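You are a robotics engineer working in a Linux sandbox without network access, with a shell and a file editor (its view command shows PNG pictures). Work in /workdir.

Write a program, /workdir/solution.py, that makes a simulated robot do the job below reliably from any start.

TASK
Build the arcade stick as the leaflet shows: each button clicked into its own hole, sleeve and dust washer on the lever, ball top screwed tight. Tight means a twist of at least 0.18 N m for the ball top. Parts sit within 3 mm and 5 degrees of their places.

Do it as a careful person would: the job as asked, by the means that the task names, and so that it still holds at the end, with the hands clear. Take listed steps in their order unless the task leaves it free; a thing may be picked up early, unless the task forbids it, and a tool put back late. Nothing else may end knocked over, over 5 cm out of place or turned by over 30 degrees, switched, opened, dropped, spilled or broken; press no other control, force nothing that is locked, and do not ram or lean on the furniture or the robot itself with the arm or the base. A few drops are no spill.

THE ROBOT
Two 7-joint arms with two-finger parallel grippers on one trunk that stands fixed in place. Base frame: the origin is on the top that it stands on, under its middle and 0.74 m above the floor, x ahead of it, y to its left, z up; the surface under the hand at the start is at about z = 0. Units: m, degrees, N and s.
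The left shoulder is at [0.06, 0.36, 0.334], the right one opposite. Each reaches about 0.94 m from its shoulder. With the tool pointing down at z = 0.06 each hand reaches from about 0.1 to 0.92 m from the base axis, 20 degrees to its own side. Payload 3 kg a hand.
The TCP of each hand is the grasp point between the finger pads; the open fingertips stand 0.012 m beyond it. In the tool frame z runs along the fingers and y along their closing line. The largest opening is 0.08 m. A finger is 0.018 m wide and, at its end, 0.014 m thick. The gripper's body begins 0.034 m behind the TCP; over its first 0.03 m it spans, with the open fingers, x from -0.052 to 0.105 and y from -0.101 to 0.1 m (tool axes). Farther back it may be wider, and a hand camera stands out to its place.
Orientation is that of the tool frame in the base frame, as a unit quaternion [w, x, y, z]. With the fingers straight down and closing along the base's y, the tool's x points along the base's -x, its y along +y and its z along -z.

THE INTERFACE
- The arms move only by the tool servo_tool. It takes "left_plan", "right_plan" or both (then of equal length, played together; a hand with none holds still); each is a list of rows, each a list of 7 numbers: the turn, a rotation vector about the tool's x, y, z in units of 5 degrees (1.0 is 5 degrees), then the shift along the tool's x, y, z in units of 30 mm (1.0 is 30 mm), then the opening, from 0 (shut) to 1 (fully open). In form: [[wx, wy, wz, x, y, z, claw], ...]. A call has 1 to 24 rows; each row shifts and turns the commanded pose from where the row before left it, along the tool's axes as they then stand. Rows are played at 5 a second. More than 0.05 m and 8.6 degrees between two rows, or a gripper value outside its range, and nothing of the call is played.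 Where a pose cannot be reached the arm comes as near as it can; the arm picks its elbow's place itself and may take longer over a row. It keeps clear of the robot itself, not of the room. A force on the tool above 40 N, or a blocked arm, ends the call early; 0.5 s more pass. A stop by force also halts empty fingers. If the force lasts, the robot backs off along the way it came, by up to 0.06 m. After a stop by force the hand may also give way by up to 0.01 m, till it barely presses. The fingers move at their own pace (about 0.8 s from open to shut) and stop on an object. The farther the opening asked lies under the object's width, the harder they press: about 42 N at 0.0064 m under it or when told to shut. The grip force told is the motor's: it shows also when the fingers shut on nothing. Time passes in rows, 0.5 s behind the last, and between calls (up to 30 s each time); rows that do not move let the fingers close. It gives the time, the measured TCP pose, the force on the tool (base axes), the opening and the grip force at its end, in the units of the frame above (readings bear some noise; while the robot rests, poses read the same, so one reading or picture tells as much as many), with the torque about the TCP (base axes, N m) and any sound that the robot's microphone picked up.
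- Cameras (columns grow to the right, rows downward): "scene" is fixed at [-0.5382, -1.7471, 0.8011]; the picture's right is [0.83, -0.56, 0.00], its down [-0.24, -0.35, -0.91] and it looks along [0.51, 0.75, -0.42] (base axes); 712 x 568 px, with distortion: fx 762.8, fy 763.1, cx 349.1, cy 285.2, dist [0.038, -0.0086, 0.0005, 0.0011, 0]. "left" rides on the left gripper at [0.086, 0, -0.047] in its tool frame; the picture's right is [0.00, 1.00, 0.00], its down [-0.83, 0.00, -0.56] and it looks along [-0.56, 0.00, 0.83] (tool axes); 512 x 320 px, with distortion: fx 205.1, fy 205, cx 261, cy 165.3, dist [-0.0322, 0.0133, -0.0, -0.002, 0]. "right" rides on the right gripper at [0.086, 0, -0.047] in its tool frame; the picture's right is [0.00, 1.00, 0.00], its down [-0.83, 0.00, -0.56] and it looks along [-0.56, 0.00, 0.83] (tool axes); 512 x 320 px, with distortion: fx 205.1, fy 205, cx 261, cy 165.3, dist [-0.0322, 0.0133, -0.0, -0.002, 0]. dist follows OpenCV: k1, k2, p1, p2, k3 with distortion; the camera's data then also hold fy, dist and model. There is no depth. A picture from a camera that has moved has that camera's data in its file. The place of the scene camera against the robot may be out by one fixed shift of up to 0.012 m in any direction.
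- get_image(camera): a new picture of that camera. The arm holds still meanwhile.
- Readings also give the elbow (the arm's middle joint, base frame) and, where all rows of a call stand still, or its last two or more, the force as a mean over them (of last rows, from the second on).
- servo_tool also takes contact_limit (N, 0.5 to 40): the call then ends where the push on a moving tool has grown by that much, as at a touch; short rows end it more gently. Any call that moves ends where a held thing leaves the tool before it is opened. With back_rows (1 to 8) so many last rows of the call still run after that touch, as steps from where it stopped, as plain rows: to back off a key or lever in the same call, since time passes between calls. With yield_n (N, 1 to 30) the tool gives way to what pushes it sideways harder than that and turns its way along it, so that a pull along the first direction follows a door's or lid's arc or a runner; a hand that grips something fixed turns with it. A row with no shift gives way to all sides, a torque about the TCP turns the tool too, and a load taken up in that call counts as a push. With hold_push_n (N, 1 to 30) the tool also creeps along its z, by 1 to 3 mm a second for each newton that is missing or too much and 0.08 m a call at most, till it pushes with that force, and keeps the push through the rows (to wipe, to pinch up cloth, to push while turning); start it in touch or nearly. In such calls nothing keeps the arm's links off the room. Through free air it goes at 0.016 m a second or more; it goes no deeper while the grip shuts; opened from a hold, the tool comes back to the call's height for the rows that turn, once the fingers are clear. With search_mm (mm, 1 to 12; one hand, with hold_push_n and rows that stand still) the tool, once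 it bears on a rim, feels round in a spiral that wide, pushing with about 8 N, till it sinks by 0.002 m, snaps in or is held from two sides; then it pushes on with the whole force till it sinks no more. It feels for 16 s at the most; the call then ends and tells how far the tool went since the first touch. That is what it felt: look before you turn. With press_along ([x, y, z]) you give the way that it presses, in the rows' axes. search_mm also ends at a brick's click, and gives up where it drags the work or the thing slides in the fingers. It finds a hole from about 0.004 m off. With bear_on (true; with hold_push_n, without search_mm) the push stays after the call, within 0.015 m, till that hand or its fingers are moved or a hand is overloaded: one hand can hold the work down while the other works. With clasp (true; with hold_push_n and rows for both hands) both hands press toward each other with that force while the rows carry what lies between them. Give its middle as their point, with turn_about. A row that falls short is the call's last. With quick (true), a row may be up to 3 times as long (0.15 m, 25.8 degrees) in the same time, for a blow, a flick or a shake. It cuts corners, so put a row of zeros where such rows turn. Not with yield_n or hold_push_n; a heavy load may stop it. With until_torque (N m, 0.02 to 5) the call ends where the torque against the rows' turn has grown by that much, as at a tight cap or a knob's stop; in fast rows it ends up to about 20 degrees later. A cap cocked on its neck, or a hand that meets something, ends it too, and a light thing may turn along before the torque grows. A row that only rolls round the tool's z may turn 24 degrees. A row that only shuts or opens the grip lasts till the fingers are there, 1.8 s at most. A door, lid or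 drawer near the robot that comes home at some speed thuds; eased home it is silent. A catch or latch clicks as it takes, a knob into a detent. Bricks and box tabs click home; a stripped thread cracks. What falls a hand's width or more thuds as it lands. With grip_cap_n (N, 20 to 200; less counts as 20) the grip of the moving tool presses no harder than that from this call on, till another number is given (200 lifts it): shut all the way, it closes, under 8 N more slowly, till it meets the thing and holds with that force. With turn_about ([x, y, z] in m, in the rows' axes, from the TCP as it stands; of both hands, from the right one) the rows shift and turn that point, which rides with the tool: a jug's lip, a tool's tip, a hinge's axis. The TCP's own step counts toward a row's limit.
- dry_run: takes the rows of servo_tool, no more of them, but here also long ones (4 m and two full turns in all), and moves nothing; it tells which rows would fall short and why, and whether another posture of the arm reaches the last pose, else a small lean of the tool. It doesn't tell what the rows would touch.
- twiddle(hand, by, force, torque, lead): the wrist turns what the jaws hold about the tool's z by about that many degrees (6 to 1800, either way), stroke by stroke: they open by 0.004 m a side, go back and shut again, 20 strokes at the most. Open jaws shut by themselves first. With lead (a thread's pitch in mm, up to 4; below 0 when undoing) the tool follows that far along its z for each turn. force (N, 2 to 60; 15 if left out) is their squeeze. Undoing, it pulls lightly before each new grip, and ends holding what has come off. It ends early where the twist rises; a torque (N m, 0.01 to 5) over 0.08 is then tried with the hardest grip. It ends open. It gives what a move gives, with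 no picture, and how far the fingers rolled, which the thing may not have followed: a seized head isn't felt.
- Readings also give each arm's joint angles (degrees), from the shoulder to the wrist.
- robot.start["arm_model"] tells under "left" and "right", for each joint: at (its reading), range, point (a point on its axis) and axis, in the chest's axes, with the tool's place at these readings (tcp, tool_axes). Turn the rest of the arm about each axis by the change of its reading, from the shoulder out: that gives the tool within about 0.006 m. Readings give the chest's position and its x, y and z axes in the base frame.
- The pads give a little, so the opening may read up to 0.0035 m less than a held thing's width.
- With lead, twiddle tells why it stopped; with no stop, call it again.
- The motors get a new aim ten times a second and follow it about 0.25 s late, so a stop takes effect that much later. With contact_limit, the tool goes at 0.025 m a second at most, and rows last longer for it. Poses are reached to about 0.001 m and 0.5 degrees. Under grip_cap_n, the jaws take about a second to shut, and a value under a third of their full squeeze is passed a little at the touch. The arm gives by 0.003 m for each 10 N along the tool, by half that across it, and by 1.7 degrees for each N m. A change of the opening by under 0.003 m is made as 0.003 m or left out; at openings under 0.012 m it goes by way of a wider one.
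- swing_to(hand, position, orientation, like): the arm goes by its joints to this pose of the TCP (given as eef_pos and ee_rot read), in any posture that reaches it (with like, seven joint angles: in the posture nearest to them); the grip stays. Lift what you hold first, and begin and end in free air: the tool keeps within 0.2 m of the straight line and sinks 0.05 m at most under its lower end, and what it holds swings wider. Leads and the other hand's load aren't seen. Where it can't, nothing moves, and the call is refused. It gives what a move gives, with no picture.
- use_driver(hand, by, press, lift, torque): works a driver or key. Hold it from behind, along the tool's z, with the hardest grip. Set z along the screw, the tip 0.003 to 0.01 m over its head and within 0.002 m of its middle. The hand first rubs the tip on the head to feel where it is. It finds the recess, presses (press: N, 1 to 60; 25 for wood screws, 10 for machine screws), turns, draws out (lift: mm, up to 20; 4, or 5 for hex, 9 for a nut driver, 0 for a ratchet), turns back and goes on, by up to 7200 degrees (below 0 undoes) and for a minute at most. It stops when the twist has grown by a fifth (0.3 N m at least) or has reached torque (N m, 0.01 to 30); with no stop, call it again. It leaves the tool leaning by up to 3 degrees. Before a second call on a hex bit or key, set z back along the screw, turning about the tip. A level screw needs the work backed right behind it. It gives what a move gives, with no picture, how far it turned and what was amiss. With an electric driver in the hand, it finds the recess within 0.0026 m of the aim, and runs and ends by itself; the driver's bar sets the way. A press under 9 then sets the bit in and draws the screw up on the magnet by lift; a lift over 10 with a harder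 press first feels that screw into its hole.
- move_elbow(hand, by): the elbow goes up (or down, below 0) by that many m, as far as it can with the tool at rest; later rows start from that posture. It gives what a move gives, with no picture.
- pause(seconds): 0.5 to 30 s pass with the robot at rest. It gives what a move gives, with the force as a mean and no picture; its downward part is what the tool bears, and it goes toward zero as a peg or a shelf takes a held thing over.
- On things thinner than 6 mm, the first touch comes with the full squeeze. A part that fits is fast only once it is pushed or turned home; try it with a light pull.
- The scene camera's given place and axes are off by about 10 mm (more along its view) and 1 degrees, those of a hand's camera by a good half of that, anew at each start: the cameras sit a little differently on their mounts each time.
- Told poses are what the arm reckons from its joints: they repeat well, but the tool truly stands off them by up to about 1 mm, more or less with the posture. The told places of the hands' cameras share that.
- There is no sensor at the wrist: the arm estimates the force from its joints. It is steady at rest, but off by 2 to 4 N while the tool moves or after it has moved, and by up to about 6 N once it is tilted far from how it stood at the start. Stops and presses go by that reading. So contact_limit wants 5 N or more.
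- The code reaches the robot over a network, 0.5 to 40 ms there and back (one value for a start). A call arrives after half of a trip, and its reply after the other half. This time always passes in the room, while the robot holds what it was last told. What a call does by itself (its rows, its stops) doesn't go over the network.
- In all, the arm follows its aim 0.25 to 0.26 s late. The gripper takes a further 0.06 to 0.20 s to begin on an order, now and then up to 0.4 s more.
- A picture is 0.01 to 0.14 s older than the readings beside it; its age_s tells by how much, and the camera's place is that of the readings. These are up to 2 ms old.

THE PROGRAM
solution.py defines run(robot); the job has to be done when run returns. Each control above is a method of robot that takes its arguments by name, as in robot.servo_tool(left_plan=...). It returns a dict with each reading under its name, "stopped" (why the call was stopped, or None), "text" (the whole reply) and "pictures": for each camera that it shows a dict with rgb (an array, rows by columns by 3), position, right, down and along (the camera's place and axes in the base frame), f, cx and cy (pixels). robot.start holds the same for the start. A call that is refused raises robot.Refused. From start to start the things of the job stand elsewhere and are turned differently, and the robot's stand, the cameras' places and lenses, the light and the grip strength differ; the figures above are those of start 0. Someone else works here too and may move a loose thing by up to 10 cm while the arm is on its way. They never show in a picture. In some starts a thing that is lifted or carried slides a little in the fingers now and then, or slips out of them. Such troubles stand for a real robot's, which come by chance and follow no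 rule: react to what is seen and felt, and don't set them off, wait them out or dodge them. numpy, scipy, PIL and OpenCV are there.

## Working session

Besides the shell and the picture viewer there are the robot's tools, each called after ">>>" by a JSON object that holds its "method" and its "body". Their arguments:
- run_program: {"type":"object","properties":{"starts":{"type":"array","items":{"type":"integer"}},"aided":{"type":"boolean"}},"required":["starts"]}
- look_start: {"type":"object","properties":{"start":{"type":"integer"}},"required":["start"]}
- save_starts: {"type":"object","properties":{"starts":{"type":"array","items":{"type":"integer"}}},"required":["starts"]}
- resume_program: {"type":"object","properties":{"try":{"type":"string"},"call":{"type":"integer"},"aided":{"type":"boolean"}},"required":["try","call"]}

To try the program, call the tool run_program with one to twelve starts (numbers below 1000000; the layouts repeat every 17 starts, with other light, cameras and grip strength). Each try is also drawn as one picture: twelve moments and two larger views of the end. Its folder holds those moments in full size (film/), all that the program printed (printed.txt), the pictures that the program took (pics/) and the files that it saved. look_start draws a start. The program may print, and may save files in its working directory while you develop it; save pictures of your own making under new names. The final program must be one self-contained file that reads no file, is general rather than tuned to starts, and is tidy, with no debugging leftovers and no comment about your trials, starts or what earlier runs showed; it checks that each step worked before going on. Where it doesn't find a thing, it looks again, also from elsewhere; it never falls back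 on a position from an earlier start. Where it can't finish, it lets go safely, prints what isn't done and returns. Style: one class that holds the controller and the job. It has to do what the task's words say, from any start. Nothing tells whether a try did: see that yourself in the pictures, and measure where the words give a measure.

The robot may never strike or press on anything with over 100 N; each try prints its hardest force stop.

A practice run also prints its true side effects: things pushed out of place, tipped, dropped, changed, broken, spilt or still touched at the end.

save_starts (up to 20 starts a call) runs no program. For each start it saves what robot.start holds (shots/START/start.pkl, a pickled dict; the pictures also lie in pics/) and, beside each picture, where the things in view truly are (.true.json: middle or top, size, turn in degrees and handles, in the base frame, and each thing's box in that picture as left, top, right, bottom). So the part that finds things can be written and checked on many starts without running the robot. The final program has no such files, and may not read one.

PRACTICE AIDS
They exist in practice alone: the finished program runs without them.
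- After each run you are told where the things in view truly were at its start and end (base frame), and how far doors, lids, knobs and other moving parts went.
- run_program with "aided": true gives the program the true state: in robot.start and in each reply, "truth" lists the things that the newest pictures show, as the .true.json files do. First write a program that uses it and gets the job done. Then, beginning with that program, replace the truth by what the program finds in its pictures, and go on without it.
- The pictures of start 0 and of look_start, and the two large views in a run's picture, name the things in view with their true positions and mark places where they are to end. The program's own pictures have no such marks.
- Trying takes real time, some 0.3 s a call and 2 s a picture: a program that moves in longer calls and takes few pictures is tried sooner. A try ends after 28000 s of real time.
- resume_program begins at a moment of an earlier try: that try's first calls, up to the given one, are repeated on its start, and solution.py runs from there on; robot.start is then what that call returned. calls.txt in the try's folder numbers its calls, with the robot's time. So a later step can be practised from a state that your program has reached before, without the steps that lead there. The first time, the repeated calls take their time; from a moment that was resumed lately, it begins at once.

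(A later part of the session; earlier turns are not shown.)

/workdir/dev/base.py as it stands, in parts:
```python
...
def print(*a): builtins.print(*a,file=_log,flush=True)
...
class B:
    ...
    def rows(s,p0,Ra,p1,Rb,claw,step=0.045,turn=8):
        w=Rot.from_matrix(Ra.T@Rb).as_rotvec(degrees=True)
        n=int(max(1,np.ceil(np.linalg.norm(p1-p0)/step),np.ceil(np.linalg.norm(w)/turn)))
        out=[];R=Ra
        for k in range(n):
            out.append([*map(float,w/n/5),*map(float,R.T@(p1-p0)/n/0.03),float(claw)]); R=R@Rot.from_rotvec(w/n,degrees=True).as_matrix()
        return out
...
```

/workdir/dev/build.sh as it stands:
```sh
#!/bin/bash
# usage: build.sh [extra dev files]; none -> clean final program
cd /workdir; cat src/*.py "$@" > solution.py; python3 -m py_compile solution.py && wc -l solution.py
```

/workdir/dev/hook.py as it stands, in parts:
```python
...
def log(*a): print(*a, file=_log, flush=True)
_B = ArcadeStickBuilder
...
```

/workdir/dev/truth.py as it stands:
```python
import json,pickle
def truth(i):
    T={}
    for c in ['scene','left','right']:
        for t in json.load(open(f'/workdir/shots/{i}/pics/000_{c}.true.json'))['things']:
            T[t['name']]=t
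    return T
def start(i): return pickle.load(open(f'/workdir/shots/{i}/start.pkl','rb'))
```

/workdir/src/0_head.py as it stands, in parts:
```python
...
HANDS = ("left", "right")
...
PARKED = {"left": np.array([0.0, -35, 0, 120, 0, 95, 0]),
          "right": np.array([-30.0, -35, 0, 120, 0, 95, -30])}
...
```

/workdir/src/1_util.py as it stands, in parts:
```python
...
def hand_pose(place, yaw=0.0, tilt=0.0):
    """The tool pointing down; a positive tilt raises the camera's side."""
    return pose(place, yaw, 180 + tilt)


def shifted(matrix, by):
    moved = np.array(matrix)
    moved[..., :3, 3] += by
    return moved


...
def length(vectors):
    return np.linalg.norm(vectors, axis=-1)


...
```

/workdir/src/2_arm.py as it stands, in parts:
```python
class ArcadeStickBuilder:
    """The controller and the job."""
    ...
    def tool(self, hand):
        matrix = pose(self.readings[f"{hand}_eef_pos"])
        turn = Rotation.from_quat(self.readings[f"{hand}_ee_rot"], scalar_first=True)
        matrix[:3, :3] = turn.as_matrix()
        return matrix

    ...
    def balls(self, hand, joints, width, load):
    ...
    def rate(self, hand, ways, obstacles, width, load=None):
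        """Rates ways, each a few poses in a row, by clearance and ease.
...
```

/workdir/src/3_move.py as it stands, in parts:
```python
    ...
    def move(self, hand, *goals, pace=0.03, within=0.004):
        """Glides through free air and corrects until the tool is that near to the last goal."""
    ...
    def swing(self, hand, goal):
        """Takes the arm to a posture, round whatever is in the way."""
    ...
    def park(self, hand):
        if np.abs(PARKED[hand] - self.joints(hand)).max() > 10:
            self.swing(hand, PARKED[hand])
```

>>> {"method": "run_program", "body": {"starts": [0,1,2,3,4,5,6,7,8,9,10], "aided": true}}

```text
start 0: the program ran to its end; ended at 53 s after 39 calls; force stops 0; side effects: none; picture: runs/010_start0/film.png
truly, at the start (base frame, m): arcade stick case middle [0.361, -0.445, 0.044], turned -88.0 degrees; shaft sleeve middle [0.184, -0.227, 0.015], turned 22.0 degrees; dust washer middle [0.33, -0.227, 0.023], turned 91.0 degrees; orange arcade button middle [0.187, -0.538, 0.017], turned 84.0 degrees; pink arcade button middle [0.199, -0.727, 0.017], turned -146.0 degrees; white arcade button middle [0.105, -0.563, 0.017], turned -47.0 degrees; teal arcade button middle [0.288, -0.709, 0.017], turned 31.0 degrees; blue arcade button middle [0.17, -0.431, 0.017], turned 142.0 degrees; yellow arcade button middle [0.205, -0.624, 0.017], turned -78.0 degrees; ball top middle [0.422, -0.226, 0.027], turned 162.0 degrees; blue plug middle [0.414, -0.091, 0.006], turned 90.0 degrees; wiring chart middle [0.639, 0.16, 0.14], turned -90.0 degrees; blue plug middle [0.414, -0.036, 0.006], turned 90.0 degrees; green plug middle [0.414, 0.076, 0.006], turned 90.0 degrees; switch board middle [0.51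, 0.16, 0.031], turned -90.0 degrees; orange plug middle [0.414, 0.133, 0.006], turned 90.0 degrees
truly, at the end (base frame, m): arcade stick case middle [0.361, -0.445, 0.044], turned -88.0 degrees; shaft sleeve middle [0.184, -0.227, 0.015], turned 22.0 degrees; dust washer middle [0.33, -0.227, 0.023], turned 91.0 degrees; orange arcade button middle [0.187, -0.538, 0.017], turned 84.0 degrees; pink arcade button middle [0.199, -0.727, 0.017], turned -146.0 degrees; white arcade button middle [0.105, -0.563, 0.017], turned -47.0 degrees; teal arcade button middle [0.288, -0.709, 0.017], turned 31.0 degrees; blue arcade button middle [0.17, -0.431, 0.017], turned 142.0 degrees; yellow arcade button middle [0.205, -0.624, 0.017], turned -78.0 degrees; ball top middle [0.422, -0.226, 0.027], turned 162.0 degrees
time 52.7

start 1: the program ran to its end; ended at 45 s after 37 calls; force stops 0; side effects: none; picture: runs/010_start1/film.png
truly, at the start (base frame, m): arcade stick case middle [0.324, -0.234, 0.044], turned -96.0 degrees; shaft sleeve middle [0.447, -0.222, 0.015], turned 35.0 degrees; dust washer middle [0.349, -0.025, 0.023], turned 95.0 degrees; orange arcade button middle [0.196, -0.423, 0.017], turned 105.0 degrees; pink arcade button middle [0.243, -0.49, 0.017], turned -70.0 degrees; teal arcade button middle [0.169, -0.211, 0.017], turned 69.0 degrees; blue arcade button middle [0.152, -0.512, 0.017], turned 80.0 degrees; yellow arcade button middle [0.431, -0.47, 0.017], turned 152.0 degrees; ball top middle [0.181, -0.036, 0.017], turned -38.0 degrees; arcade stick leaflet middle [0.582, -0.217, 0.133], turned -90.0 degrees; peg block middle [0.349, -0.025, 0.014], turned -85.0 degrees; blue plug middle [0.414, 0.109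, 0.006], turned 90.0 degrees; blue plug middle [0.414, 0.164, 0.006], turned 90.0 degrees; green plug middle [0.414, 0.221, 0.006], turned 90.0 degrees; gamepad leaflet middle [0.469, -0.76, 0.133], turned -90.0 degrees; blue lead middle [0.294, 0.136, 0.003]
truly, at the end (base frame, m): arcade stick case middle [0.324, -0.234, 0.044], turned -96.0 degrees; shaft sleeve middle [0.447, -0.222, 0.015], turned 35.0 degrees; dust washer middle [0.349, -0.025, 0.023], turned 95.0 degrees; orange arcade button middle [0.196, -0.423, 0.017], turned 105.0 degrees; pink arcade button middle [0.243, -0.49, 0.017], turned -70.0 degrees; teal arcade button middle [0.169, -0.211, 0.017], turned 69.0 degrees; yellow arcade button middle [0.431, -0.47, 0.017], turned 152.0 degrees; ball top middle [0.181, -0.036, 0.017], turned -38.0 degrees
time 45.0

start 2: the program ran to its end; ended at 41 s after 37 calls; force stops 0; side effects: none; picture: runs/010_start2/film.png
truly, at the start (base frame, m): arcade stick case middle [0.35, -0.147, 0.044], turned -87.0 degrees; shaft sleeve middle [0.354, 0.024, 0.015], turned -176.0 degrees; dust washer middle [0.281, 0.086, 0.023], turned 89.0 degrees; orange arcade button middle [0.167, -0.045, 0.017], turned -52.0 degrees; pink arcade button middle [0.344, -0.341, 0.017], turned -83.0 degrees; white arcade button middle [0.2, -0.241, 0.017], turned 173.0 degrees; teal arcade button middle [0.215, -0.295, 0.017], turned 77.0 degrees; blue arcade button middle [0.25, -0.409, 0.017], turned -58.0 degrees; yellow arcade button middle [0.435, -0.336, 0.017], turned 170.0 degrees; ball top middle [0.234, 0.168, 0.017], turned 137.0 degrees; arcade stick leaflet middle [0.606, -0.164, 0.133], turned -83.0 degrees; gamepad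 leaflet middle [0.469, -0.66, 0.133], turned -90.0 degrees; peg block middle [0.281, 0.086, 0.014], turned -91.0 degrees; blue plug middle [0.414, 0.209, 0.006], turned 90.0 degrees; blue plug middle [0.414, 0.264, 0.006], turned 90.0 degrees; blue lead middle [0.294, 0.236, 0.003]
truly, at the end (base frame, m): arcade stick case middle [0.35, -0.147, 0.044], turned -87.0 degrees; shaft sleeve middle [0.354, 0.024, 0.015], turned -176.0 degrees; dust washer middle [0.281, 0.086, 0.023], turned 89.0 degrees; orange arcade button middle [0.167, -0.045, 0.017], turned -52.0 degrees; pink arcade button middle [0.344, -0.341, 0.017], turned -83.0 degrees; white arcade button middle [0.2, -0.241, 0.017], turned 173.0 degrees; teal arcade button middle [0.215, -0.295, 0.017], turned 77.0 degrees; blue arcade button middle [0.25, -0.409, 0.017], turned -58.0 degrees; yellow arcade button middle [0.435, -0.336, 0.017], turned 170.0 degrees; ball top middle [0.234, 0.168, 0.017], turned 137.0 degrees
time 41.2

start 3: the program ran to its end; ended at 58 s after 39 calls; force stops 0; side effects: none; picture: runs/010_start3/film.png
truly, at the start (base frame, m): arcade stick case middle [0.351, -0.459, 0.044], turned -94.0 degrees; shaft sleeve middle [0.197, -0.401, 0.015], turned -27.0 degrees; dust washer middle [0.371, -0.25, 0.023], turned 91.0 degrees; orange arcade button middle [0.179, -0.722, 0.017], turned 1.0 degrees; pink arcade button middle [0.203, -0.596, 0.017], turned 30.0 degrees; white arcade button middle [0.208, -0.474, 0.017], turned -98.0 degrees; teal arcade button middle [0.14, -0.632, 0.017], turned -92.0 degrees; blue arcade button middle [0.277, -0.675, 0.017], turned 102.0 degrees; yellow arcade button middle [0.42, -0.662, 0.017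], turned -170.0 degrees; ball top middle [0.203, -0.24, 0.017], turned -8.0 degrees; blue plug middle [0.414, -0.091, 0.006], turned 90.0 degrees; blue plug middle [0.414, -0.036, 0.006], turned 90.0 degrees; wiring chart middle [0.639, 0.16, 0.14], turned -90.0 degrees; green plug middle [0.414, 0.021, 0.006], turned 90.0 degrees; green plug middle [0.414, 0.076, 0.006], turned 90.0 degrees; arcade stick leaflet middle [0.611, -0.4, 0.133], turned -87.0 degrees
truly, at the end (base frame, m): arcade stick case middle [0.351, -0.459, 0.044], turned -94.0 degrees; shaft sleeve middle [0.197, -0.401, 0.015], turned -27.0 degrees; dust washer middle [0.371, -0.25, 0.023], turned 91.0 degrees; orange arcade button middle [0.179, -0.722, 0.017], turned 1.0 degrees; pink arcade button middle [0.203, -0.596, 0.017], turned 30.0 degrees; white arcade button middle [0.208, -0.474, 0.017], turned -98.0 degrees; teal arcade button middle [0.14, -0.632, 0.017], turned -92.0 degrees; blue arcade button middle [0.277, -0.675, 0.017], turned 102.0 degrees; yellow arcade button middle [0.42, -0.662, 0.017], turned -170.0 degrees; ball top middle [0.203, -0.24, 0.017], turned -8.0 degrees
time 57.6

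start 4: the program ran to its end; ended at 40 s after 36 calls; force stops 0; side effects: none; picture: runs/010_start4/film.png
truly, at the start (base frame, m): arcade stick case middle [0.33, -0.109, 0.044], turned -87.0 degrees; shaft sleeve middle [0.446, -0.096, 0.015], turned -80.0 degrees; dust washer middle [0.268, 0.125, 0.023], turned 113.0 degrees; orange arcade button middle [0.241, -0.341, 0.017], turned -93.0 degrees; pink arcade button middle [0.106, -0.175, 0.017], turned 127.0 degrees; white arcade button middle [0.469, -0.315, 0.017], turned 1.0 degrees; teal arcade button middle [0.199, -0.24, 0.017], turned 31.0 degrees; blue arcade button middle [0.192, -0.179, 0.017], turned -67.0 degrees; yellow arcade button middle [0.441, -0.383, 0.017], turned -80.0 degrees; ball top middle [0.156, 0.165, 0.017], turned -66.0 degrees; gamepad leaflet middle [0.469, -0.66, 0.133], turned -90.0 degrees; arcade stick leaflet middle [0.574, -0.062, 0.133], turned -90.0 degrees; blue plug middle [0.414, 0.209, 0.006], turned 90.0 degrees
truly, at the end (base frame, m): arcade stick case middle [0.33, -0.109, 0.044], turned -87.0 degrees; shaft sleeve middle [0.446, -0.096, 0.015], turned -80.0 degrees; dust washer middle [0.268, 0.125, 0.023], turned 113.0 degrees; orange arcade button middle [0.241, -0.341, 0.017], turned -93.0 degrees; pink arcade button middle [0.106, -0.175, 0.017], turned 127.0 degrees; white arcade button middle [0.469, -0.315, 0.017], turned 1.0 degrees; teal arcade button middle [0.199, -0.24, 0.017], turned 31.0 degrees; blue arcade button middle [0.192, -0.179, 0.017], turned -67.0 degrees; yellow arcade button middle [0.441, -0.383, 0.017], turned -80.0 degrees; ball top middle [0.156, 0.165, 0.017], turned -66.0 degrees
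time 40.5

start 5: the program ran to its end; ended at 40 s after 36 calls; force stops 0; side effects: none; picture: runs/010_start5/film.png
truly, at the start (base frame, m): arcade stick case middle [0.277, -0.15, 0.044], turned 91.0 degrees; shaft sleeve middle [0.391, 0.031, 0.015], turned 180.0 degrees; dust washer middle [0.371, 0.118, 0.023], turned 95.0 degrees; orange arcade button middle [0.427, -0.363, 0.017], turned -150.0 degrees; pink arcade button middle [0.308, -0.347, 0.017], turned 92.0 degrees; white arcade button middle [0.245, -0.351, 0.017], turned 98.0 degrees; teal arcade button middle [0.41, -0.092, 0.017], turned -139.0 degrees; blue arcade button middle [0.444, -0.251, 0.017], turned -166.0 degrees; yellow arcade button middle [0.437, -0.153, 0.017], turned 97.0 degrees; ball top middle [0.205, 0.154, 0.017], turned 1.0 degrees; arcade stick leaflet middle [0.603, -0.172, 0.133], turned -95.0 degrees; gamepad leaflet middle [0.469, -0.66, 0.133], turned -90.0 degrees; peg block middle [0.371, 0.118, 0.014], turned -85.0 degrees; blue plug middle [0.414, 0.209, 0.006], turned 90.0 degrees
truly, at the end (base frame, m): arcade stick case middle [0.277, -0.15, 0.044], turned 91.0 degrees; shaft sleeve middle [0.391, 0.031, 0.015], turned 180.0 degrees; dust washer middle [0.371, 0.118, 0.023], turned 95.0 degrees; orange arcade button middle [0.427, -0.363, 0.017], turned -150.0 degrees; pink arcade button middle [0.308, -0.347, 0.017], turned 92.0 degrees; white arcade button middle [0.245, -0.351, 0.017], turned 98.0 degrees; teal arcade button middle [0.41, -0.092, 0.017], turned -139.0 degrees; blue arcade button middle [0.444, -0.251, 0.017], turned -166.0 degrees; yellow arcade button middle [0.437, -0.153, 0.017], turned 97.0 degrees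; ball top middle [0.205, 0.154, 0.017], turned 1.0 degrees
time 40.0

start 6: the program ran to its end; ended at 41 s after 37 calls; force stops 0; side effects: none; picture: runs/010_start6/film.png
truly, at the start (base frame, m): arcade stick case middle [0.347, -0.104, 0.044], turned -90.0 degrees; shaft sleeve middle [0.204, -0.116, 0.015], turned 157.0 degrees; dust washer middle [0.289, 0.123, 0.023], turned 99.0 degrees; orange arcade button middle [0.119, -0.141, 0.017], turned -117.0 degrees; pink arcade button middle [0.25, -0.43, 0.017], turned 126.0 degrees; white arcade button middle [0.194, -0.171, 0.017], turned -76.0 degrees; teal arcade button middle [0.261, -0.331, 0.017], turned 136.0 degrees; blue arcade button middle [0.371, -0.324, 0.017], turned 63.0 degrees; yellow arcade button middle [0.392, -0.389, 0.017], turned -88.0 degrees; ball top middle [0.519, 0.081, 0.017], turned 152.0 degrees; gamepad leaflet middle [0.469, -0.66, 0.133], turned -90.0 degrees; arcade stick leaflet middle [0.592, -0.2, 0.133], turned -87.0 degrees; blue plug middle [0.414, 0.209, 0.006], turned 90.0 degrees; peg block middle [0.289, 0.123, 0.014], turned -81.0 degrees; blue plug middle [0.414, 0.264, 0.006], turned 90.0 degrees
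truly, at the end (base frame, m): arcade stick case middle [0.347, -0.104, 0.044], turned -90.0 degrees; shaft sleeve middle [0.204, -0.116, 0.015], turned 157.0 degrees; dust washer middle [0.289, 0.123, 0.023], turned 99.0 degrees; orange arcade button middle [0.119, -0.141, 0.017], turned -117.0 degrees; pink arcade button middle [0.25, -0.43, 0.017], turned 126.0 degrees; white arcade button middle [0.194, -0.171, 0.017], turned -76.0 degrees; teal arcade button middle [0.261, -0.331, 0.017], turned 136.0 degrees; blue arcade button middle [0.371, -0.324, 0.017], turned 63.0 degrees; yellow arcade button middle [0.392, -0.389, 0.017], turned -88.0 degrees; ball top middle [0.519, 0.081, 0.017], turned 152.0 degrees
time 40.9

start 7: the program ran to its end; ended at 41 s after 37 calls; force stops 0; side effects: none; picture: runs/010_start7/film.png
truly, at the start (base frame, m): arcade stick case middle [0.356, -0.125, 0.044], turned -86.0 degrees; shaft sleeve middle [0.083, -0.042, 0.015], turned -166.0 degrees; dust washer middle [0.253, 0.115, 0.023], turned 112.0 degrees; orange arcade button middle [0.212, -0.248, 0.017], turned 46.0 degrees; pink arcade button middle [0.313, -0.33, 0.017], turned -19.0 degrees; white arcade button middle [0.184, -0.039, 0.017], turned -23.0 degrees; teal arcade button middle [0.37, -0.393, 0.017], turned 160.0 degrees; blue arcade button middle [0.149, -0.166, 0.017], turned 125.0 degrees; yellow arcade button middle [0.576, -0.38, 0.017], turned 75.0 degrees; ball top middle [0.4, 0.137, 0.017], turned 149.0 degrees; arcade stick leaflet middle [0.567, -0.096, 0.133], turned -89.0 degrees; gamepad leaflet middle [0.469, -0.66, 0.133], turned -90.0 degrees; blue plug middle [0.414, 0.209, 0.006], turned 90.0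 degrees
truly, at the end (base frame, m): arcade stick case middle [0.356, -0.125, 0.044], turned -86.0 degrees; shaft sleeve middle [0.083, -0.042, 0.015], turned -166.0 degrees; dust washer middle [0.253, 0.115, 0.023], turned 112.0 degrees; orange arcade button middle [0.212, -0.248, 0.017], turned 46.0 degrees; pink arcade button middle [0.313, -0.33, 0.017], turned -19.0 degrees; white arcade button middle [0.184, -0.039, 0.017], turned -23.0 degrees; teal arcade button middle [0.37, -0.393, 0.017], turned 160.0 degrees; blue arcade button middle [0.149, -0.166, 0.017], turned 125.0 degrees; yellow arcade button middle [0.576, -0.38, 0.017], turned 75.0 degrees; ball top middle [0.4, 0.137, 0.017], turned 149.0 degrees
time 40.7

start 8: the program ran to its end; ended at 40 s after 37 calls; force stops 0; side effects: none; picture: runs/010_start8/film.png
truly, at the start (base frame, m): arcade stick case middle [0.356, -0.114, 0.044], turned -86.0 degrees; shaft sleeve middle [0.156, 0.097, 0.015], turned -21.0 degrees; dust washer middle [0.33, 0.085, 0.023], turned 90.0 degrees; orange arcade button middle [0.138, -0.193, 0.017], turned -146.0 degrees; pink arcade button middle [0.411, -0.408, 0.017], turned 104.0 degrees; white arcade button middle [0.198, -0.31, 0.017], turned -49.0 degrees; teal arcade button middle [0.203, -0.103, 0.017], turned 60.0 degrees; blue arcade button middle [0.26, -0.297, 0.017], turned 110.0 degrees; yellow arcade button middle [0.284, -0.388, 0.017], turned 162.0 degrees; ball top middle [0.363, 0.166, 0.017], turned -113.0 degrees; arcade stick leaflet middle [0.58, -0.145, 0.133], turned -95.0 degrees; gamepad leaflet middle [0.469, -0.66, 0.133], turned -90.0 degrees; peg block middle [0.33, 0.085, 0.014], turned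 -90.0 degrees; blue plug middle [0.414, 0.209, 0.006], turned 90.0 degrees
truly, at the end (base frame, m): arcade stick case middle [0.356, -0.114, 0.044], turned -86.0 degrees; shaft sleeve middle [0.156, 0.097, 0.015], turned -21.0 degrees; dust washer middle [0.33, 0.085, 0.023], turned 90.0 degrees; orange arcade button middle [0.138, -0.193, 0.017], turned -146.0 degrees; pink arcade button middle [0.411, -0.408, 0.017], turned 104.0 degrees; white arcade button middle [0.198, -0.31, 0.017], turned -49.0 degrees; teal arcade button middle [0.203, -0.103, 0.017], turned 60.0 degrees; blue arcade button middle [0.26, -0.297, 0.017], turned 110.0 degrees; yellow arcade button middle [0.284, -0.388, 0.017], turned 162.0 degrees; ball top middle [0.363, 0.166, 0.017], turned -113.0 degrees
time 40.3

start 9: the program ran to its end; ended at 41 s after 36 calls; force stops 0; side effects: none; picture: runs/010_start9/film.png
truly, at the start (base frame, m): arcade stick case middle [0.236, -0.125, 0.044], turned -130.0 degrees; shaft sleeve middle [0.288, 0.077, 0.025], turned -94.0 degrees; dust washer middle [0.33, 0.085, 0.023], turned 90.0 degrees; orange arcade button middle [0.198, -0.354, 0.017], turned 150.0 degrees; pink arcade button middle [0.29, -0.388, 0.017], turned 100.0 degrees; white arcade button middle [0.371, -0.338, 0.017], turned 98.0 degrees; teal arcade button middle [0.275, -0.322, 0.017], turned -174.0 degrees; blue arcade button middle [0.463, -0.254, 0.017], turned 79.0 degrees; yellow arcade button middle [0.517, -0.337, 0.017], turned -149.0 degrees; ball top middle [0.333, 0.163, 0.017], turned -34.0 degrees; arcade stick leaflet middle [0.613, -0.075, 0.133], turned -91.0 degrees; gamepad leaflet middle [0.469, -0.66, 0.133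], turned -90.0 degrees; peg block middle [0.33, 0.085, 0.014], turned -90.0 degrees; blue plug middle [0.414, 0.209, 0.006], turned 90.0 degrees; blue plug middle [0.414, 0.264, 0.006], turned 90.0 degrees
truly, at the end (base frame, m): arcade stick case middle [0.236, -0.125, 0.044], turned -130.0 degrees; shaft sleeve middle [0.288, 0.077, 0.025], turned -94.0 degrees; dust washer middle [0.33, 0.085, 0.023], turned 90.0 degrees; orange arcade button middle [0.198, -0.354, 0.017], turned 150.0 degrees; pink arcade button middle [0.29, -0.388, 0.017], turned 100.0 degrees; white arcade button middle [0.371, -0.338, 0.017], turned 98.0 degrees; teal arcade button middle [0.275, -0.322, 0.017], turned -174.0 degrees; blue arcade button middle [0.463, -0.254, 0.017], turned 79.0 degrees; yellow arcade button middle [0.517, -0.337, 0.017], turned -149.0 degrees; ball top middle [0.333, 0.163, 0.017], turned -34.0 degrees
time 40.9

start 10: the program ran to its end; ended at 46 s after 38 calls; force stops 0; side effects: none; picture: runs/010_start10/film.png
truly, at the start (base frame, m): arcade stick case middle [0.367, -0.403, 0.044], turned -89.0 degrees; shaft sleeve middle [0.568, -0.221, 0.015], turned 148.0 degrees; dust washer middle [0.33, -0.215, 0.023], turned 90.0 degrees; orange arcade button middle [0.247, -0.511, 0.017], turned 180.0 degrees; pink arcade button middle [0.252, -0.591, 0.017], turned -43.0 degrees; white arcade button middle [0.18, -0.509, 0.017], turned -61.0 degrees; teal arcade button middle [0.094, -0.561, 0.017], turned -56.0 degrees; blue arcade button middle [0.359, -0.632, 0.017], turned 130.0 degrees; yellow arcade button middle [0.128, -0.664, 0.017], turned -159.0 degrees; wiring chart middle [0.639, 0.16, 0.14],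 turned -90.0 degrees; blue plug middle [0.414, -0.091, 0.006], turned 90.0 degrees; blue plug middle [0.414, -0.036, 0.006], turned 90.0 degrees; green plug middle [0.414, 0.021, 0.006], turned 90.0 degrees; green plug middle [0.414, 0.076, 0.006], turned 90.0 degrees; switch board middle [0.51, 0.16, 0.031], turned -90.0 degrees; peg block middle [0.33, -0.215, 0.014], turned -90.0 degrees
truly, at the end (base frame, m): arcade stick case middle [0.367, -0.403, 0.044], turned -89.0 degrees; shaft sleeve middle [0.568, -0.221, 0.015], turned 148.0 degrees; dust washer middle [0.33, -0.215, 0.023], turned 90.0 degrees; orange arcade button middle [0.247, -0.511, 0.017], turned 180.0 degrees; pink arcade button middle [0.252, -0.591, 0.017], turned -43.0 degrees; white arcade button middle [0.18, -0.509, 0.017], turned -61.0 degrees; teal arcade button middle [0.094, -0.561, 0.017], turned -56.0 degrees; blue arcade button middle [0.359, -0.632, 0.017], turned 130.0 degrees; yellow arcade button middle [0.128, -0.664, 0.017], turned -159.0 degrees
time 46.3
```

>>> {"method": "run_program", "body": {"starts": [11,12,13,14,16], "aided": true}}

```text
start 11: the program ran to its end; ended at 52 s after 39 calls; force stops 0; side effects: none; picture: runs/011_start11/film.png
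truly, at the start (base frame, m): arcade stick case middle [0.358, -0.418, 0.044], turned -87.0 degrees; shaft sleeve middle [0.37, -0.21, 0.025], turned -69.0 degrees; dust washer middle [0.322, -0.226, 0.023], turned 91.0 degrees; orange arcade button middle [0.162, -0.416, 0.017], turned -15.0 degrees; pink arcade button middle [0.416, -0.652, 0.017], turned -163.0 degrees; white arcade button middle [0.281, -0.623, 0.017], turned 14.0 degrees; teal arcade button middle [0.089, -0.703, 0.017], turned 127.0 degrees; blue arcade button middle [0.227, -0.526, 0.017], turned 125.0 degrees; yellow arcade button middle [0.232, -0.69, 0.017], turned 44.0 degrees; ball top middle [0.191, -0.26, 0.017], turned -105.0 degrees; wiring chart middle [0.639, 0.16, 0.14], turned -90.0 degrees; blue plug middle [0.414, -0.091, 0.006], turned 90.0 degrees; blue plug middle [0.414, -0.036, 0.006], turned 90.0 degrees; green plug middle [0.414, 0.021, 0.006], turned 90.0 degrees; green plug middle [0.414, 0.076, 0.006], turned 90.0 degrees; switch board middle [0.51, 0.16, 0.031], turned -90.0 degrees
truly, at the end (base frame, m): arcade stick case middle [0.358, -0.418, 0.044], turned -87.0 degrees; shaft sleeve middle [0.37, -0.21, 0.025], turned -69.0 degrees; dust washer middle [0.322, -0.226, 0.023], turned 91.0 degrees; orange arcade button middle [0.162, -0.416, 0.017], turned -15.0 degrees; pink arcade button middle [0.416, -0.652, 0.017], turned -163.0 degrees; white arcade button middle [0.281, -0.623, 0.017], turned 14.0 degrees; teal arcade button middle [0.089, -0.703, 0.017], turned 127.0 degrees; blue arcade button middle [0.227, -0.526, 0.017], turned 125.0 degrees; yellow arcade button middle [0.232, -0.69, 0.017], turned 44.0 degrees; ball top middle [0.191, -0.26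, 0.017], turned -105.0 degrees
time 51.9

start 12: the program ran to its end; ended at 42 s after 36 calls; force stops 0; side effects: none; picture: runs/011_start12/film.png
truly, at the start (base frame, m): arcade stick case middle [0.342, -0.138, 0.044], turned -88.0 degrees; shaft sleeve middle [0.221, -0.11, 0.015], turned -71.0 degrees; dust washer middle [0.302, 0.106, 0.023], turned 116.0 degrees; orange arcade button middle [0.532, -0.352, 0.017], turned -110.0 degrees; pink arcade button middle [0.277, -0.345, 0.017], turned 94.0 degrees; white arcade button middle [0.459, -0.374, 0.017], turned -100.0 degrees; teal arcade button middle [0.153, -0.184, 0.017], turned -114.0 degrees; blue arcade button middle [0.09, -0.163, 0.017], turned -22.0 degrees; yellow arcade button middle [0.269, -0.414, 0.017], turned -43.0 degrees; ball top middle [0.439, 0.144, 0.017], turned 13.0 degrees; arcade stick leaflet middle [0.588, -0.071, 0.133], turned -87.0 degrees; gamepad leaflet middle [0.469, -0.66, 0.133], turned -90.0 degrees
truly, at the end (base frame, m): arcade stick case middle [0.342, -0.138, 0.044], turned -88.0 degrees; shaft sleeve middle [0.221, -0.11, 0.015], turned -71.0 degrees; dust washer middle [0.302, 0.106, 0.023], turned 116.0 degrees; orange arcade button middle [0.532, -0.352, 0.017], turned -110.0 degrees; pink arcade button middle [0.277, -0.345, 0.017], turned 94.0 degrees; white arcade button middle [0.459, -0.374, 0.017], turned -100.0 degrees; teal arcade button middle [0.153, -0.184, 0.017], turned -114.0 degrees; blue arcade button middle [0.09, -0.163, 0.017], turned -22.0 degrees; yellow arcade button middle [0.269, -0.414, 0.017], turned -43.0 degrees; ball top middle [0.439, 0.144, 0.017], turned 13.0 degrees
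time 42.2

start 13: the program ran to its end; ended at 51 s after 39 calls; force stops 0; side effects: none; picture: runs/011_start13/film.png
truly, at the start (base frame, m): arcade stick case middle [0.348, -0.41, 0.044], turned -91.0 degrees; shaft sleeve middle [0.189, -0.479, 0.015], turned 42.0 degrees; dust washer middle [0.308, -0.203, 0.023], turned 94.0 degrees; orange arcade button middle [0.3, -0.616, 0.017], turned -18.0 degrees; pink arcade button middle [0.1, -0.719, 0.017], turned -140.0 degrees; white arcade button middle [0.411, -0.617, 0.017], turned -9.0 degrees; teal arcade button middle [0.197, -0.622, 0.017], turned -15.0 degrees; blue arcade button middle [0.293, -0.696, 0.017], turned -4.0 degrees; yellow arcade button middle [0.356, -0.632, 0.017], turned 94.0 degrees; ball top middle [0.411, -0.131, 0.017], turned -81.0 degrees; blue plug middle [0.414, -0.091, 0.006], turned 90.0 degrees; blue plug middle [0.414, -0.036, 0.006], turned 90.0 degrees; wiring chart middle [0.639, 0.16, 0.14], turned -90.0 degrees; green plug middle [0.414, 0.021, 0.006], turned 90.0 degrees; arcade stick leaflet middle [0.569, -0.392, 0.133], turned -93.0 degrees; green plug middle [0.414, 0.076, 0.006], turned 90.0 degrees
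truly, at the end (base frame, m): arcade stick case middle [0.348, -0.41, 0.044], turned -91.0 degrees; shaft sleeve middle [0.189, -0.479, 0.015], turned 42.0 degrees; dust washer middle [0.308, -0.203, 0.023], turned 94.0 degrees; orange arcade button middle [0.3, -0.616, 0.017], turned -18.0 degrees; pink arcade button middle [0.1, -0.719, 0.017], turned -140.0 degrees; white arcade button middle [0.411, -0.617, 0.017], turned -9.0 degrees; teal arcade button middle [0.197, -0.622, 0.017], turned -15.0 degrees; blue arcade button middle [0.293, -0.696, 0.017], turned -4.0 degrees; yellow arcade button middle [0.356, -0.632, 0.017], turned 94.0 degrees; ball top middle [0.411, -0.131, 0.017], turned -81.0 degrees
time 50.7

start 14: the program ran to its end; ended at 41 s after 37 calls; force stops 0; side effects: none; picture: runs/011_start14/film.png
truly, at the start (base frame, m): arcade stick case middle [0.347, -0.145, 0.044], turned -89.0 degrees; shaft sleeve middle [0.263, 0.17, 0.015], turned 8.0 degrees; dust washer middle [0.35, 0.067, 0.023], turned 78.0 degrees; orange arcade button middle [0.219, -0.314, 0.017], turned 109.0 degrees; white arcade button middle [0.251, -0.45, 0.017], turned -27.0 degrees; teal arcade button middle [0.448, -0.387, 0.017], turned -28.0 degrees; blue arcade button middle [0.329, -0.356, 0.017], turned 91.0 degrees; yellow arcade button middle [0.209, -0.227, 0.017], turned 83.0 degrees; arcade stick leaflet middle [0.59, -0.093, 0.133], turned -97.0 degrees; gamepad leaflet middle [0.469, -0.66, 0.133], turned -90.0 degrees; peg block middle [0.35, 0.067, 0.014], turned -102.0 degrees; blue plug middle [0.414, 0.209, 0.006], turned 90.0 degrees
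truly, at the end (base frame, m): arcade stick case middle [0.347, -0.145, 0.044], turned -89.0 degrees; shaft sleeve middle [0.263, 0.17, 0.015], turned 8.0 degrees; dust washer middle [0.35, 0.067, 0.023], turned 78.0 degrees; orange arcade button middle [0.219, -0.314, 0.017], turned 109.0 degrees; pink arcade button middle [0.165, -0.152, 0.017], turned 6.0 degrees; white arcade button middle [0.251, -0.45, 0.017], turned -27.0 degrees; teal arcade button middle [0.448, -0.387, 0.017], turned -28.0 degrees; blue arcade button middle [0.329, -0.356, 0.017], turned 91.0 degrees; yellow arcade button middle [0.209, -0.227, 0.017], turned 83.0 degrees; ball top middle [0.209, 0.002, 0.017], turned 39.0 degrees
time 41.1

start 16: the program ran to its end; ended at 47 s after 38 calls; force stops 0; side effects: none; picture: runs/011_start16/film.png
truly, at the start (base frame, m): arcade stick case middle [0.34, -0.33, 0.044], turned -90.0 degrees; shaft sleeve middle [0.136, -0.145, 0.015], turned -57.0 degrees; dust washer middle [0.33, -0.115, 0.023], turned 90.0 degrees; orange arcade button middle [0.193, -0.361, 0.017], turned 45.0 degrees; pink arcade button middle [0.176, -0.258, 0.017], turned -142.0 degrees; white arcade button middle [0.246, -0.591, 0.017], turned -72.0 degrees; teal arcade button middle [0.134, -0.628, 0.017], turned -49.0 degrees; blue arcade button middle [0.388, -0.6, 0.017], turned 4.0 degrees; yellow arcade button middle [0.354, -0.514, 0.017], turned -67.0 degrees; ball top middle [0.451, -0.154, 0.017], turned 91.0 degrees; blue plug middle [0.414, 0.009, 0.006], turned 90.0 degrees; blue plug middle [0.414, 0.064, 0.006], turned 90.0 degrees; green plug middle [0.414, 0.121, 0.006], turned 90.0 degrees; arcade stick leaflet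 middle [0.605, -0.282, 0.133], turned -95.0 degrees; green plug middle [0.414, 0.176, 0.006], turned 90.0 degrees; peg block middle [0.33, -0.115, 0.014], turned -90.0 degrees
truly, at the end (base frame, m): arcade stick case middle [0.34, -0.33, 0.044], turned -90.0 degrees; shaft sleeve middle [0.136, -0.145, 0.015], turned -57.0 degrees; dust washer middle [0.33, -0.115, 0.023], turned 90.0 degrees; orange arcade button middle [0.193, -0.361, 0.017], turned 45.0 degrees; pink arcade button middle [0.176, -0.258, 0.017], turned -142.0 degrees; white arcade button middle [0.246, -0.591, 0.017], turned -72.0 degrees; teal arcade button middle [0.134, -0.628, 0.017], turned -49.0 degrees; blue arcade button middle [0.388, -0.6, 0.017], turned 4.0 degrees; yellow arcade button middle [0.354, -0.514, 0.017], turned -67.0 degrees; ball top middle [0.451, -0.154, 0.017], turned 91.0 degrees
time 47.3
```

```bash
cd /workdir; grep -h -A1 -E "REFUSED|ERR" runs/01[01]_*/log.txt | cut -c1-200 | head -30; grep -oh "dq [0-9]*" runs/01[01]_*/log.txt | sort -k2 -n | uniq -c | tail -12
```

```text
  REFUSED swing_to it found no way there; nothing moved [  67.   40.    5.   84.  -17.   27. -158.] [ 0.335 -0.399  0.24 ]
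  #31 t=39.4 servo l n24 [ 0.3417 -0.3932  0.2421] w 0.08 F [1.4 0.  0.8] T [0.29, 0.06, -0.25]  
--
  REFUSED swing_to it found no way there; nothing moved [  46.   57.   48.   68.  -29.   33. -140.] [ 0.234 -0.481  0.301]
  #37 t=47.5 servo l n11 [ 0.2452 -0.4756  0.2938] w 0.08 F [2.2 1.3 0.7] T [0.06, 0.08, -0.37]  {'left hand out of reach, approached as far as the arm can': 'row 11 (row 11: the arm would meet the ot
ERR the left arm was held up (out of reach)
  #38 t=50.7 swing l n0 [0.4772 0.0546 0.6301] w 0.08 F [-0.1  0.3  0.7] T [-0.09, 0.03, -0.32] ('dq 1', [10.0, -4.0, 40.0, 85.0, -38.0, 101.0, -47.0]) 
--
  REFUSED swing_to it found no way there; nothing moved [73. 56. -1. 49. -3. 72. 54.] [ 0.308 -0.4    0.219]
  #36 t=47.3 servo l n22 [ 0.3075 -0.3982  0.2163] w 0.0802 F [-0.9 -0.3  1. ] T [0.1, -0.13, 0.11]  {'left hand out of reach, approached as far as the arm can': 'row 20 (row 20: the arm would meet th
--
  REFUSED swing_to it found no way there; nothing moved [74. 52. -1. 56. -4. 69. 54.] [ 0.298 -0.392  0.219]
  #36 t=46.6 servo l n22 [ 0.2995 -0.3902  0.2107] w 0.08 F [-0.7 -1.1 -0.7] T [0.29, 0.15, -0.03]  {'left hand out of reach, approached as far as the arm can': 'row 17 (row 17: the arm would meet the
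--
  REFUSED swing_to it found no way there; nothing moved [74. 37. -2. 81. -4. 60. 75.] [ 0.287 -0.33   0.219]
  #35 t=43.1 servo l n11 [ 0.2895 -0.3297  0.2193] w 0.0801 F [ 0.9 -1.3 -0.3] T [0.05, 0.05, -0.11]  
    131 dq 0
     97 dq 1
     57 dq 2
     16 dq 3
      7 dq 4
      4 dq 5
      1 dq 6
      1 dq 7
      1 dq 8
      1 dq 11
```

```bash
cd /workdir && grep -h -o -E "out of reach.*" runs/01[01]_*/log.txt | cut -c1-400 | head; grep -l REFUSED runs/01[01]_*/log.txt; grep -h -B0 -E "dq (6|7|8|11)" runs/01[01]_*/log.txt | cut -c1-200; cat > /tmp/t2.py <<'E'
import sys; sys.path.insert(0,'/workdir/dev')
from reach import *
np.set_printoptions(suppress=True,precision=3,linewidth=200)
b=ArcadeStickBuilder(SimpleNamespace(start=start(2)))
for q in ([67,40,5,84,-17,27,-158],[46,57,48,68,-29,33,-140],[73,56,-1,49,-3,72,54],[74,52,-1,56,-4,69,54],[74,37,-2,81,-4,60,75]):
    c,r=b.balls('left',np.array([q],float),.08,np.zeros((0,4))); d,s=b.balls('right',PARKED['right'][None],.08,np.zeros((0,4)))
    D=length(c[0][:,None]-d[0])-r[:,None]-s; i,j=np.unravel_index(D.argmin(),D.shape); print(D.min().round(3),i,j,c[0,i],d[0,j], 'arm only',D[:32].min().round(3))
E
python3 /tmp/t2.py
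```

```text
out of reach, approached as far as the arm can': 'row 11 (row 11: the arm would meet the other arm; short by 0.015 m and 5.0 degrees)'}
out of reach)
out of reach, approached as far as the arm can': 'row 20 (row 20: the arm would meet the other arm; short by 0.001 m and 4.0 degrees)'}
out of reach, approached as far as the arm can': 'row 17 (row 17: the arm would meet the other arm; short by 0.001 m and 4.0 degrees)'}
runs/010_start0/log.txt
runs/011_start11/log.txt
runs/011_start13/log.txt
runs/011_start16/log.txt
  #32 t=36.0 swing l n0 [ 0.2719 -0.156   0.2275] w 0.08 F [1.1 0.5 0. ] T [0.16, 0.26, -0.02] ('dq 6', [60.0, 8.0, 6.0, 127.0, 12.0, 42.0, 107.0]) 
--
  #34 t=37.4 swing l n0 [ 0.2244 -0.1496  0.2196] w 0.08 F [ 0.  -0.3  1.5] T [0.16, 0.0, 0.03] ('dq 7', [63.0, 6.0, 11.0, 130.0, -9.0, 44.0, 79.0]) 
--
  #32 t=36.9 swing l n0 [ 0.2317 -0.1309  0.2274] w 0.0799 F [-0.8  0.6  0.6] T [-0.25, -0.11, 0.17] ('dq 11', [59.0, 2.0, 10.0, 135.0, 13.0, 39.0, 109.0]) 
--
  #34 t=38.2 swing l n0 [ 0.1834 -0.1255  0.2194] w 0.0799 F [ 0.1 -2.7  0.5] T [0.11, 0.08, -0.09] ('dq 8', [62.0, 1.0, 15.0, 136.0, -8.0, 42.0, 82.0]) 
0.07 74 6 [ 0.233 -0.382  0.348] [ 0.097 -0.295  0.334] arm only 0.077
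0.063 27 6 [ 0.258 -0.281  0.397] [ 0.097 -0.295  0.334] arm only 0.063
0.067 79 6 [ 0.218 -0.366  0.277] [ 0.097 -0.295  0.334] arm only 0.081
0.053 79 6 [ 0.205 -0.358  0.277] [ 0.097 -0.295  0.334] arm only 0.072
0.03 79 6 [ 0.192 -0.332  0.282] [ 0.097 -0.295  0.334] arm only 0.077
```

```bash
cd /workdir && cat > dev/e6.py <<'E'
_B.obstacles=lambda s:s.scenery[:1]
def dry(b,h,*goals):
    now=b.tool(h); rows=[]
    for g in goals:
        rows.append([*Rotation.from_matrix(now[:3,:3].T@g[:3,:3]).as_rotvec(degrees=True)/5,*now[:3,:3].T@(g[:3,3]-now[:3,3])/.03,.6]); now=g
    r=b.robot.dry_run(**{h+'_plan':np.array(rows).tolist()})
    return r
def run(robot):
    b=ArcadeStickBuilder(robot)
    for h in HANDS:
        t=b.tool(h); b.move(h,shifted(t,[0,0,max(.40-t[2,3],.01)]))
    for h in HANDS: b.park(h)
    def to(h,g):
        c,q=b.rate(h,[[g]],b.obstacles(),None)
        if not np.isfinite(c[0]): log('no posture'); return False
        b.swing(h,q[0]); return True
    first=True
    for h,tilt,yaw,z,a,e in [('left',0,y,z,[.32,-.1],[.06,-.36]) for y in(0,45,90,-45,-135) for z in(.03,.2)]+[('right',t,y,.03,[.36,-.36],[.1,-.36]) for t,y in((36,0),(48,0),(24,0),(0,0),(0,90))]+[('left',0,y,.03,[.3,0],[0,0]) for y in(0,-90,-170)]:
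        if not to(h,hand_pose([*a,.2],yaw,tilt)): continue
        P=np.linspace(a,e,23); t0=_tm.time()
        r=dry(b,h,*[hand_pose([*p,z],yaw,tilt) for p in P])
        if first: log(r); first=False
        import re
        s=r.get(h+' hand would fall short',''); k=int(re.findall(r'\d+',s)[0]) if s else 0
        log('PROBE',h,tilt,yaw,z,'limit at',P[k-1],'dist %.3f'%length(P[k-1]-e),'%.1fs'%(_tm.time()-t0),s[s.find('('):][:110])
E
dev/build.sh dev/hook.py dev/e6.py
```

```text
491 solution.py
```

>>> {"method": "run_program", "body": {"starts": [12], "aided": true}}

```text
start 12: the program ran to its end; ended at 47 s after 36 calls; force stops 0; side effects: none; picture: runs/012_start12/film.png
truly, at the start (base frame, m): arcade stick case middle [0.342, -0.138, 0.044], turned -88.0 degrees; shaft sleeve middle [0.221, -0.11, 0.015], turned -71.0 degrees; dust washer middle [0.302, 0.106, 0.023], turned 116.0 degrees; orange arcade button middle [0.532, -0.352, 0.017], turned -110.0 degrees; pink arcade button middle [0.277, -0.345, 0.017], turned 94.0 degrees; white arcade button middle [0.459, -0.374, 0.017], turned -100.0 degrees; teal arcade button middle [0.153, -0.184, 0.017], turned -114.0 degrees; blue arcade button middle [0.09, -0.163, 0.017], turned -22.0 degrees; yellow arcade button middle [0.269, -0.414, 0.017], turned -43.0 degrees; ball top middle [0.439, 0.144, 0.017], turned 13.0 degrees; arcade stick leaflet middle [0.588, -0.071, 0.133], turned -87.0 degrees; gamepad leaflet middle [0.469, -0.66, 0.133], turned -90.0 degrees
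truly, at the end (base frame, m): arcade stick case middle [0.342, -0.138, 0.044], turned -88.0 degrees; shaft sleeve middle [0.221, -0.11, 0.015], turned -71.0 degrees; dust washer middle [0.302, 0.106, 0.023], turned 116.0 degrees; orange arcade button middle [0.532, -0.352, 0.017], turned -110.0 degrees; pink arcade button middle [0.277, -0.345, 0.017], turned 94.0 degrees; white arcade button middle [0.459, -0.374, 0.017], turned -100.0 degrees; teal arcade button middle [0.153, -0.184, 0.017], turned -114.0 degrees; blue arcade button middle [0.09, -0.163, 0.017], turned -22.0 degrees; yellow arcade button middle [0.269, -0.414, 0.017], turned -43.0 degrees; ball top middle [0.439, 0.144, 0.017], turned 13.0 degrees; peg block middle [0.302, 0.106, 0.014], turned -64.0 degrees; blue plug middle [0.414, 0.209, 0.006], turned 90.0 degrees; blue lead middle [0.294, 0.236, 0.003]; arcade stick leaflet middle [0.588, -0.071, 0.133], turned -87.0 degrees; gamepad leaflet middle [0.469, -0.66, 0.133], turned -90.0 degrees; blue plug middle [0.414, 0.264, 0.006], turned 90.0 degrees
```

```bash
cd /workdir && grep -v "^  #" runs/012_*/log.txt | cut -c1-1500
```

```text
{'stopped': None, 'text': 'left hand would fall short: row 14, 15, 16, 17, 18, 19, 20, 21, 22, 23 (row 14: the arm would meet the other arm; short by 0.018 m and 0.0 degrees; no clear posture reaches the last pose from here)', 'left hand would fall short': 'row 14, 15, 16, 17, 18, 19, 20, 21, 22, 23 (row 14: the arm would meet the other arm; short by 0.018 m and 0.0 degrees; no clear posture reaches the last pose from here)', 'truth': [{'name': 'arcade stick case', 'centre': [0.342, -0.138, 0.044], 'size': [0.28, 0.17, 0.088], 'yaw': -88.0, 'tilt': 0, 'foot_top_z': [0.0, 0.088]}, {'name': 'shaft sleeve', 'centre':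 [0.221, -0.11, 0.015], 'size': [0.014, 0.014, 0.03], 'yaw': -71.0, 'tilt': 0, 'foot_top_z': [0.0, 0.03]}, {'name': 'dust washer', 'centre': [0.302, 0.106, 0.023], 'size': [0.038, 0.038, 0.002], 'yaw': 116.0, 'tilt': 0, 'foot_top_z': [0.022, 0.024]}, {'name': 'orange arcade button', 'centre': [0.532, -0.352, 0.017], 'size': [0.034, 0.034, 0.033], 'yaw': -110.0, 'tilt': 0, 'foot_top_z': [0.0, 0.033]}, {'name': 'pink arcade button', 'centre': [0.277, -0.345, 0.017], 'size': [0.034, 0.034, 0.033], 'yaw': 94.0, 'tilt': 0, 'foot_top_z': [0.0, 0.033]}, {'name': 'white arcade button', 'centre': [0.459, -0.374, 0.017], 'size': [0.034, 0.034, 0.033], 'yaw': -100.0, 'tilt': 0, 'foot_top_z': [0.0, 0.033]}, {'name': 'teal arcade button', 'centre': [0.153, -0.184, 0.017], 'size': [0.034, 0.034, 0.033], 'yaw': -114.0, 'tilt': 0, 'foot_top_z': [0.0, 0.033]}, {'name': 'blue arcade b
PROBE left 0 0 0.03 limit at [ 0.1664 -0.2536] dist 0.150 0.6s (row 14: the arm would meet the other arm; short by 0.018 m and 0.0 degrees; no clear posture reaches the last
PROBE left 0 0 0.2 limit at [ 0.19 -0.23] dist 0.184 0.5s (row 12: the arm would meet the other arm; short by 0.004 m and 0.0 degrees; no clear posture reaches the last
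PROBE left 0 45 0.03 limit at [ 0.2018 -0.2182] dist 0.201 0.7s (row 11: the arm would meet the robot's body; short by 0.014 m and 0.0 degrees; no clear posture reaches the l
PROBE left 0 45 0.2 limit at [ 0.19 -0.23] dist 0.184 1.2s (row 12: the arm would meet the other arm; short by 0.005 m and 0.0 degrees; no clear posture reaches the last
PROBE left 0 90 0.03 limit at [ 0.1782 -0.2418] dist 0.167 1.4s (row 13: the arm would meet the robot's body; short by 0.01 m and 0.0 degrees; no clear posture reaches the la
PROBE left 0 90 0.2 limit at [ 0.2136 -0.2064] dist 0.217 0.6s (row 10: the arm would meet the other arm; short by 0.007 m and 0.0 degrees; no clear posture reaches the last
PROBE left 0 -45 0.03 limit at [ 0.2018 -0.2182] dist 0.201 1.4s (row 11: the arm would meet the robot's body; short by 0.008 m and 0.0 degrees; no clear posture reaches the l
PROBE left 0 -45 0.2 limit at [ 0.2136 -0.2064] dist 0.217 0.5s (row 10: the arm would meet the other arm; short by 0.016 m and 0.0 degrees; no clear posture reaches the last
PROBE left 0 -135 0.03 limit at [ 0.1664 -0.2536] dist 0.150 0.7s (row 14: the arm would meet the other arm; short by 0.015 m and 0.0 degrees; no clear posture reaches the last
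PROBE left 0 -135 0.2 limit at [ 0.19 -0.23] dist 0.184 0.5s (row 12: the arm would meet the other arm; short by 0.004 m and 0.0 degrees; no clear posture reaches the last
PROBE right 36 0 0.03 limit at [ 0.2064 -0.36  ] dist 0.106 1.2s (row 14: the arm would meet the robot's body; short by 0.004 m and 0.0 degrees; no clear posture reaches the l
no posture
PROBE right 24 0 0.03 limit at [ 0.2418 -0.36  ] dist 0.142 0.5s (row 11: joint 4 at its end (1 is at the shoulder); short by 0.013 m and 0.0 degrees; no clear posture reaches
PROBE right 0 0 0.03 limit at [ 0.2655 -0.36  ] dist 0.165 0.5s (row 9: the arm would meet the robot's body; short by 0.006 m and 0.0 degrees; no clear posture reaches the la
PROBE right 0 90 0.03 limit at [ 0.2536 -0.36  ] dist 0.154 1.2s (row 10: the arm would meet the robot's body; short by 0.012 m and 0.0 degrees; no clear posture reaches the l
PROBE left 0 0 0.03 limit at [0.1227 0.    ] dist 0.123 0.6s (row 14: the arm would meet the robot's body; short by 0.014 m and 0.0 degrees; no clear posture reaches the l
PROBE left 0 -90 0.03 limit at [0.1227 0.    ] dist 0.123 1.5s (row 14: the arm would meet the robot's body; short by 0.012 m and 0.0 degrees; no clear posture reaches the l
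PROBE left 0 -170 0.03 limit at [0.0818 0.    ] dist 0.082 0.6s (row 17: the arm would meet the robot's body; short by 0.005 m and 0.0 degrees; no clear posture reaches the l
```

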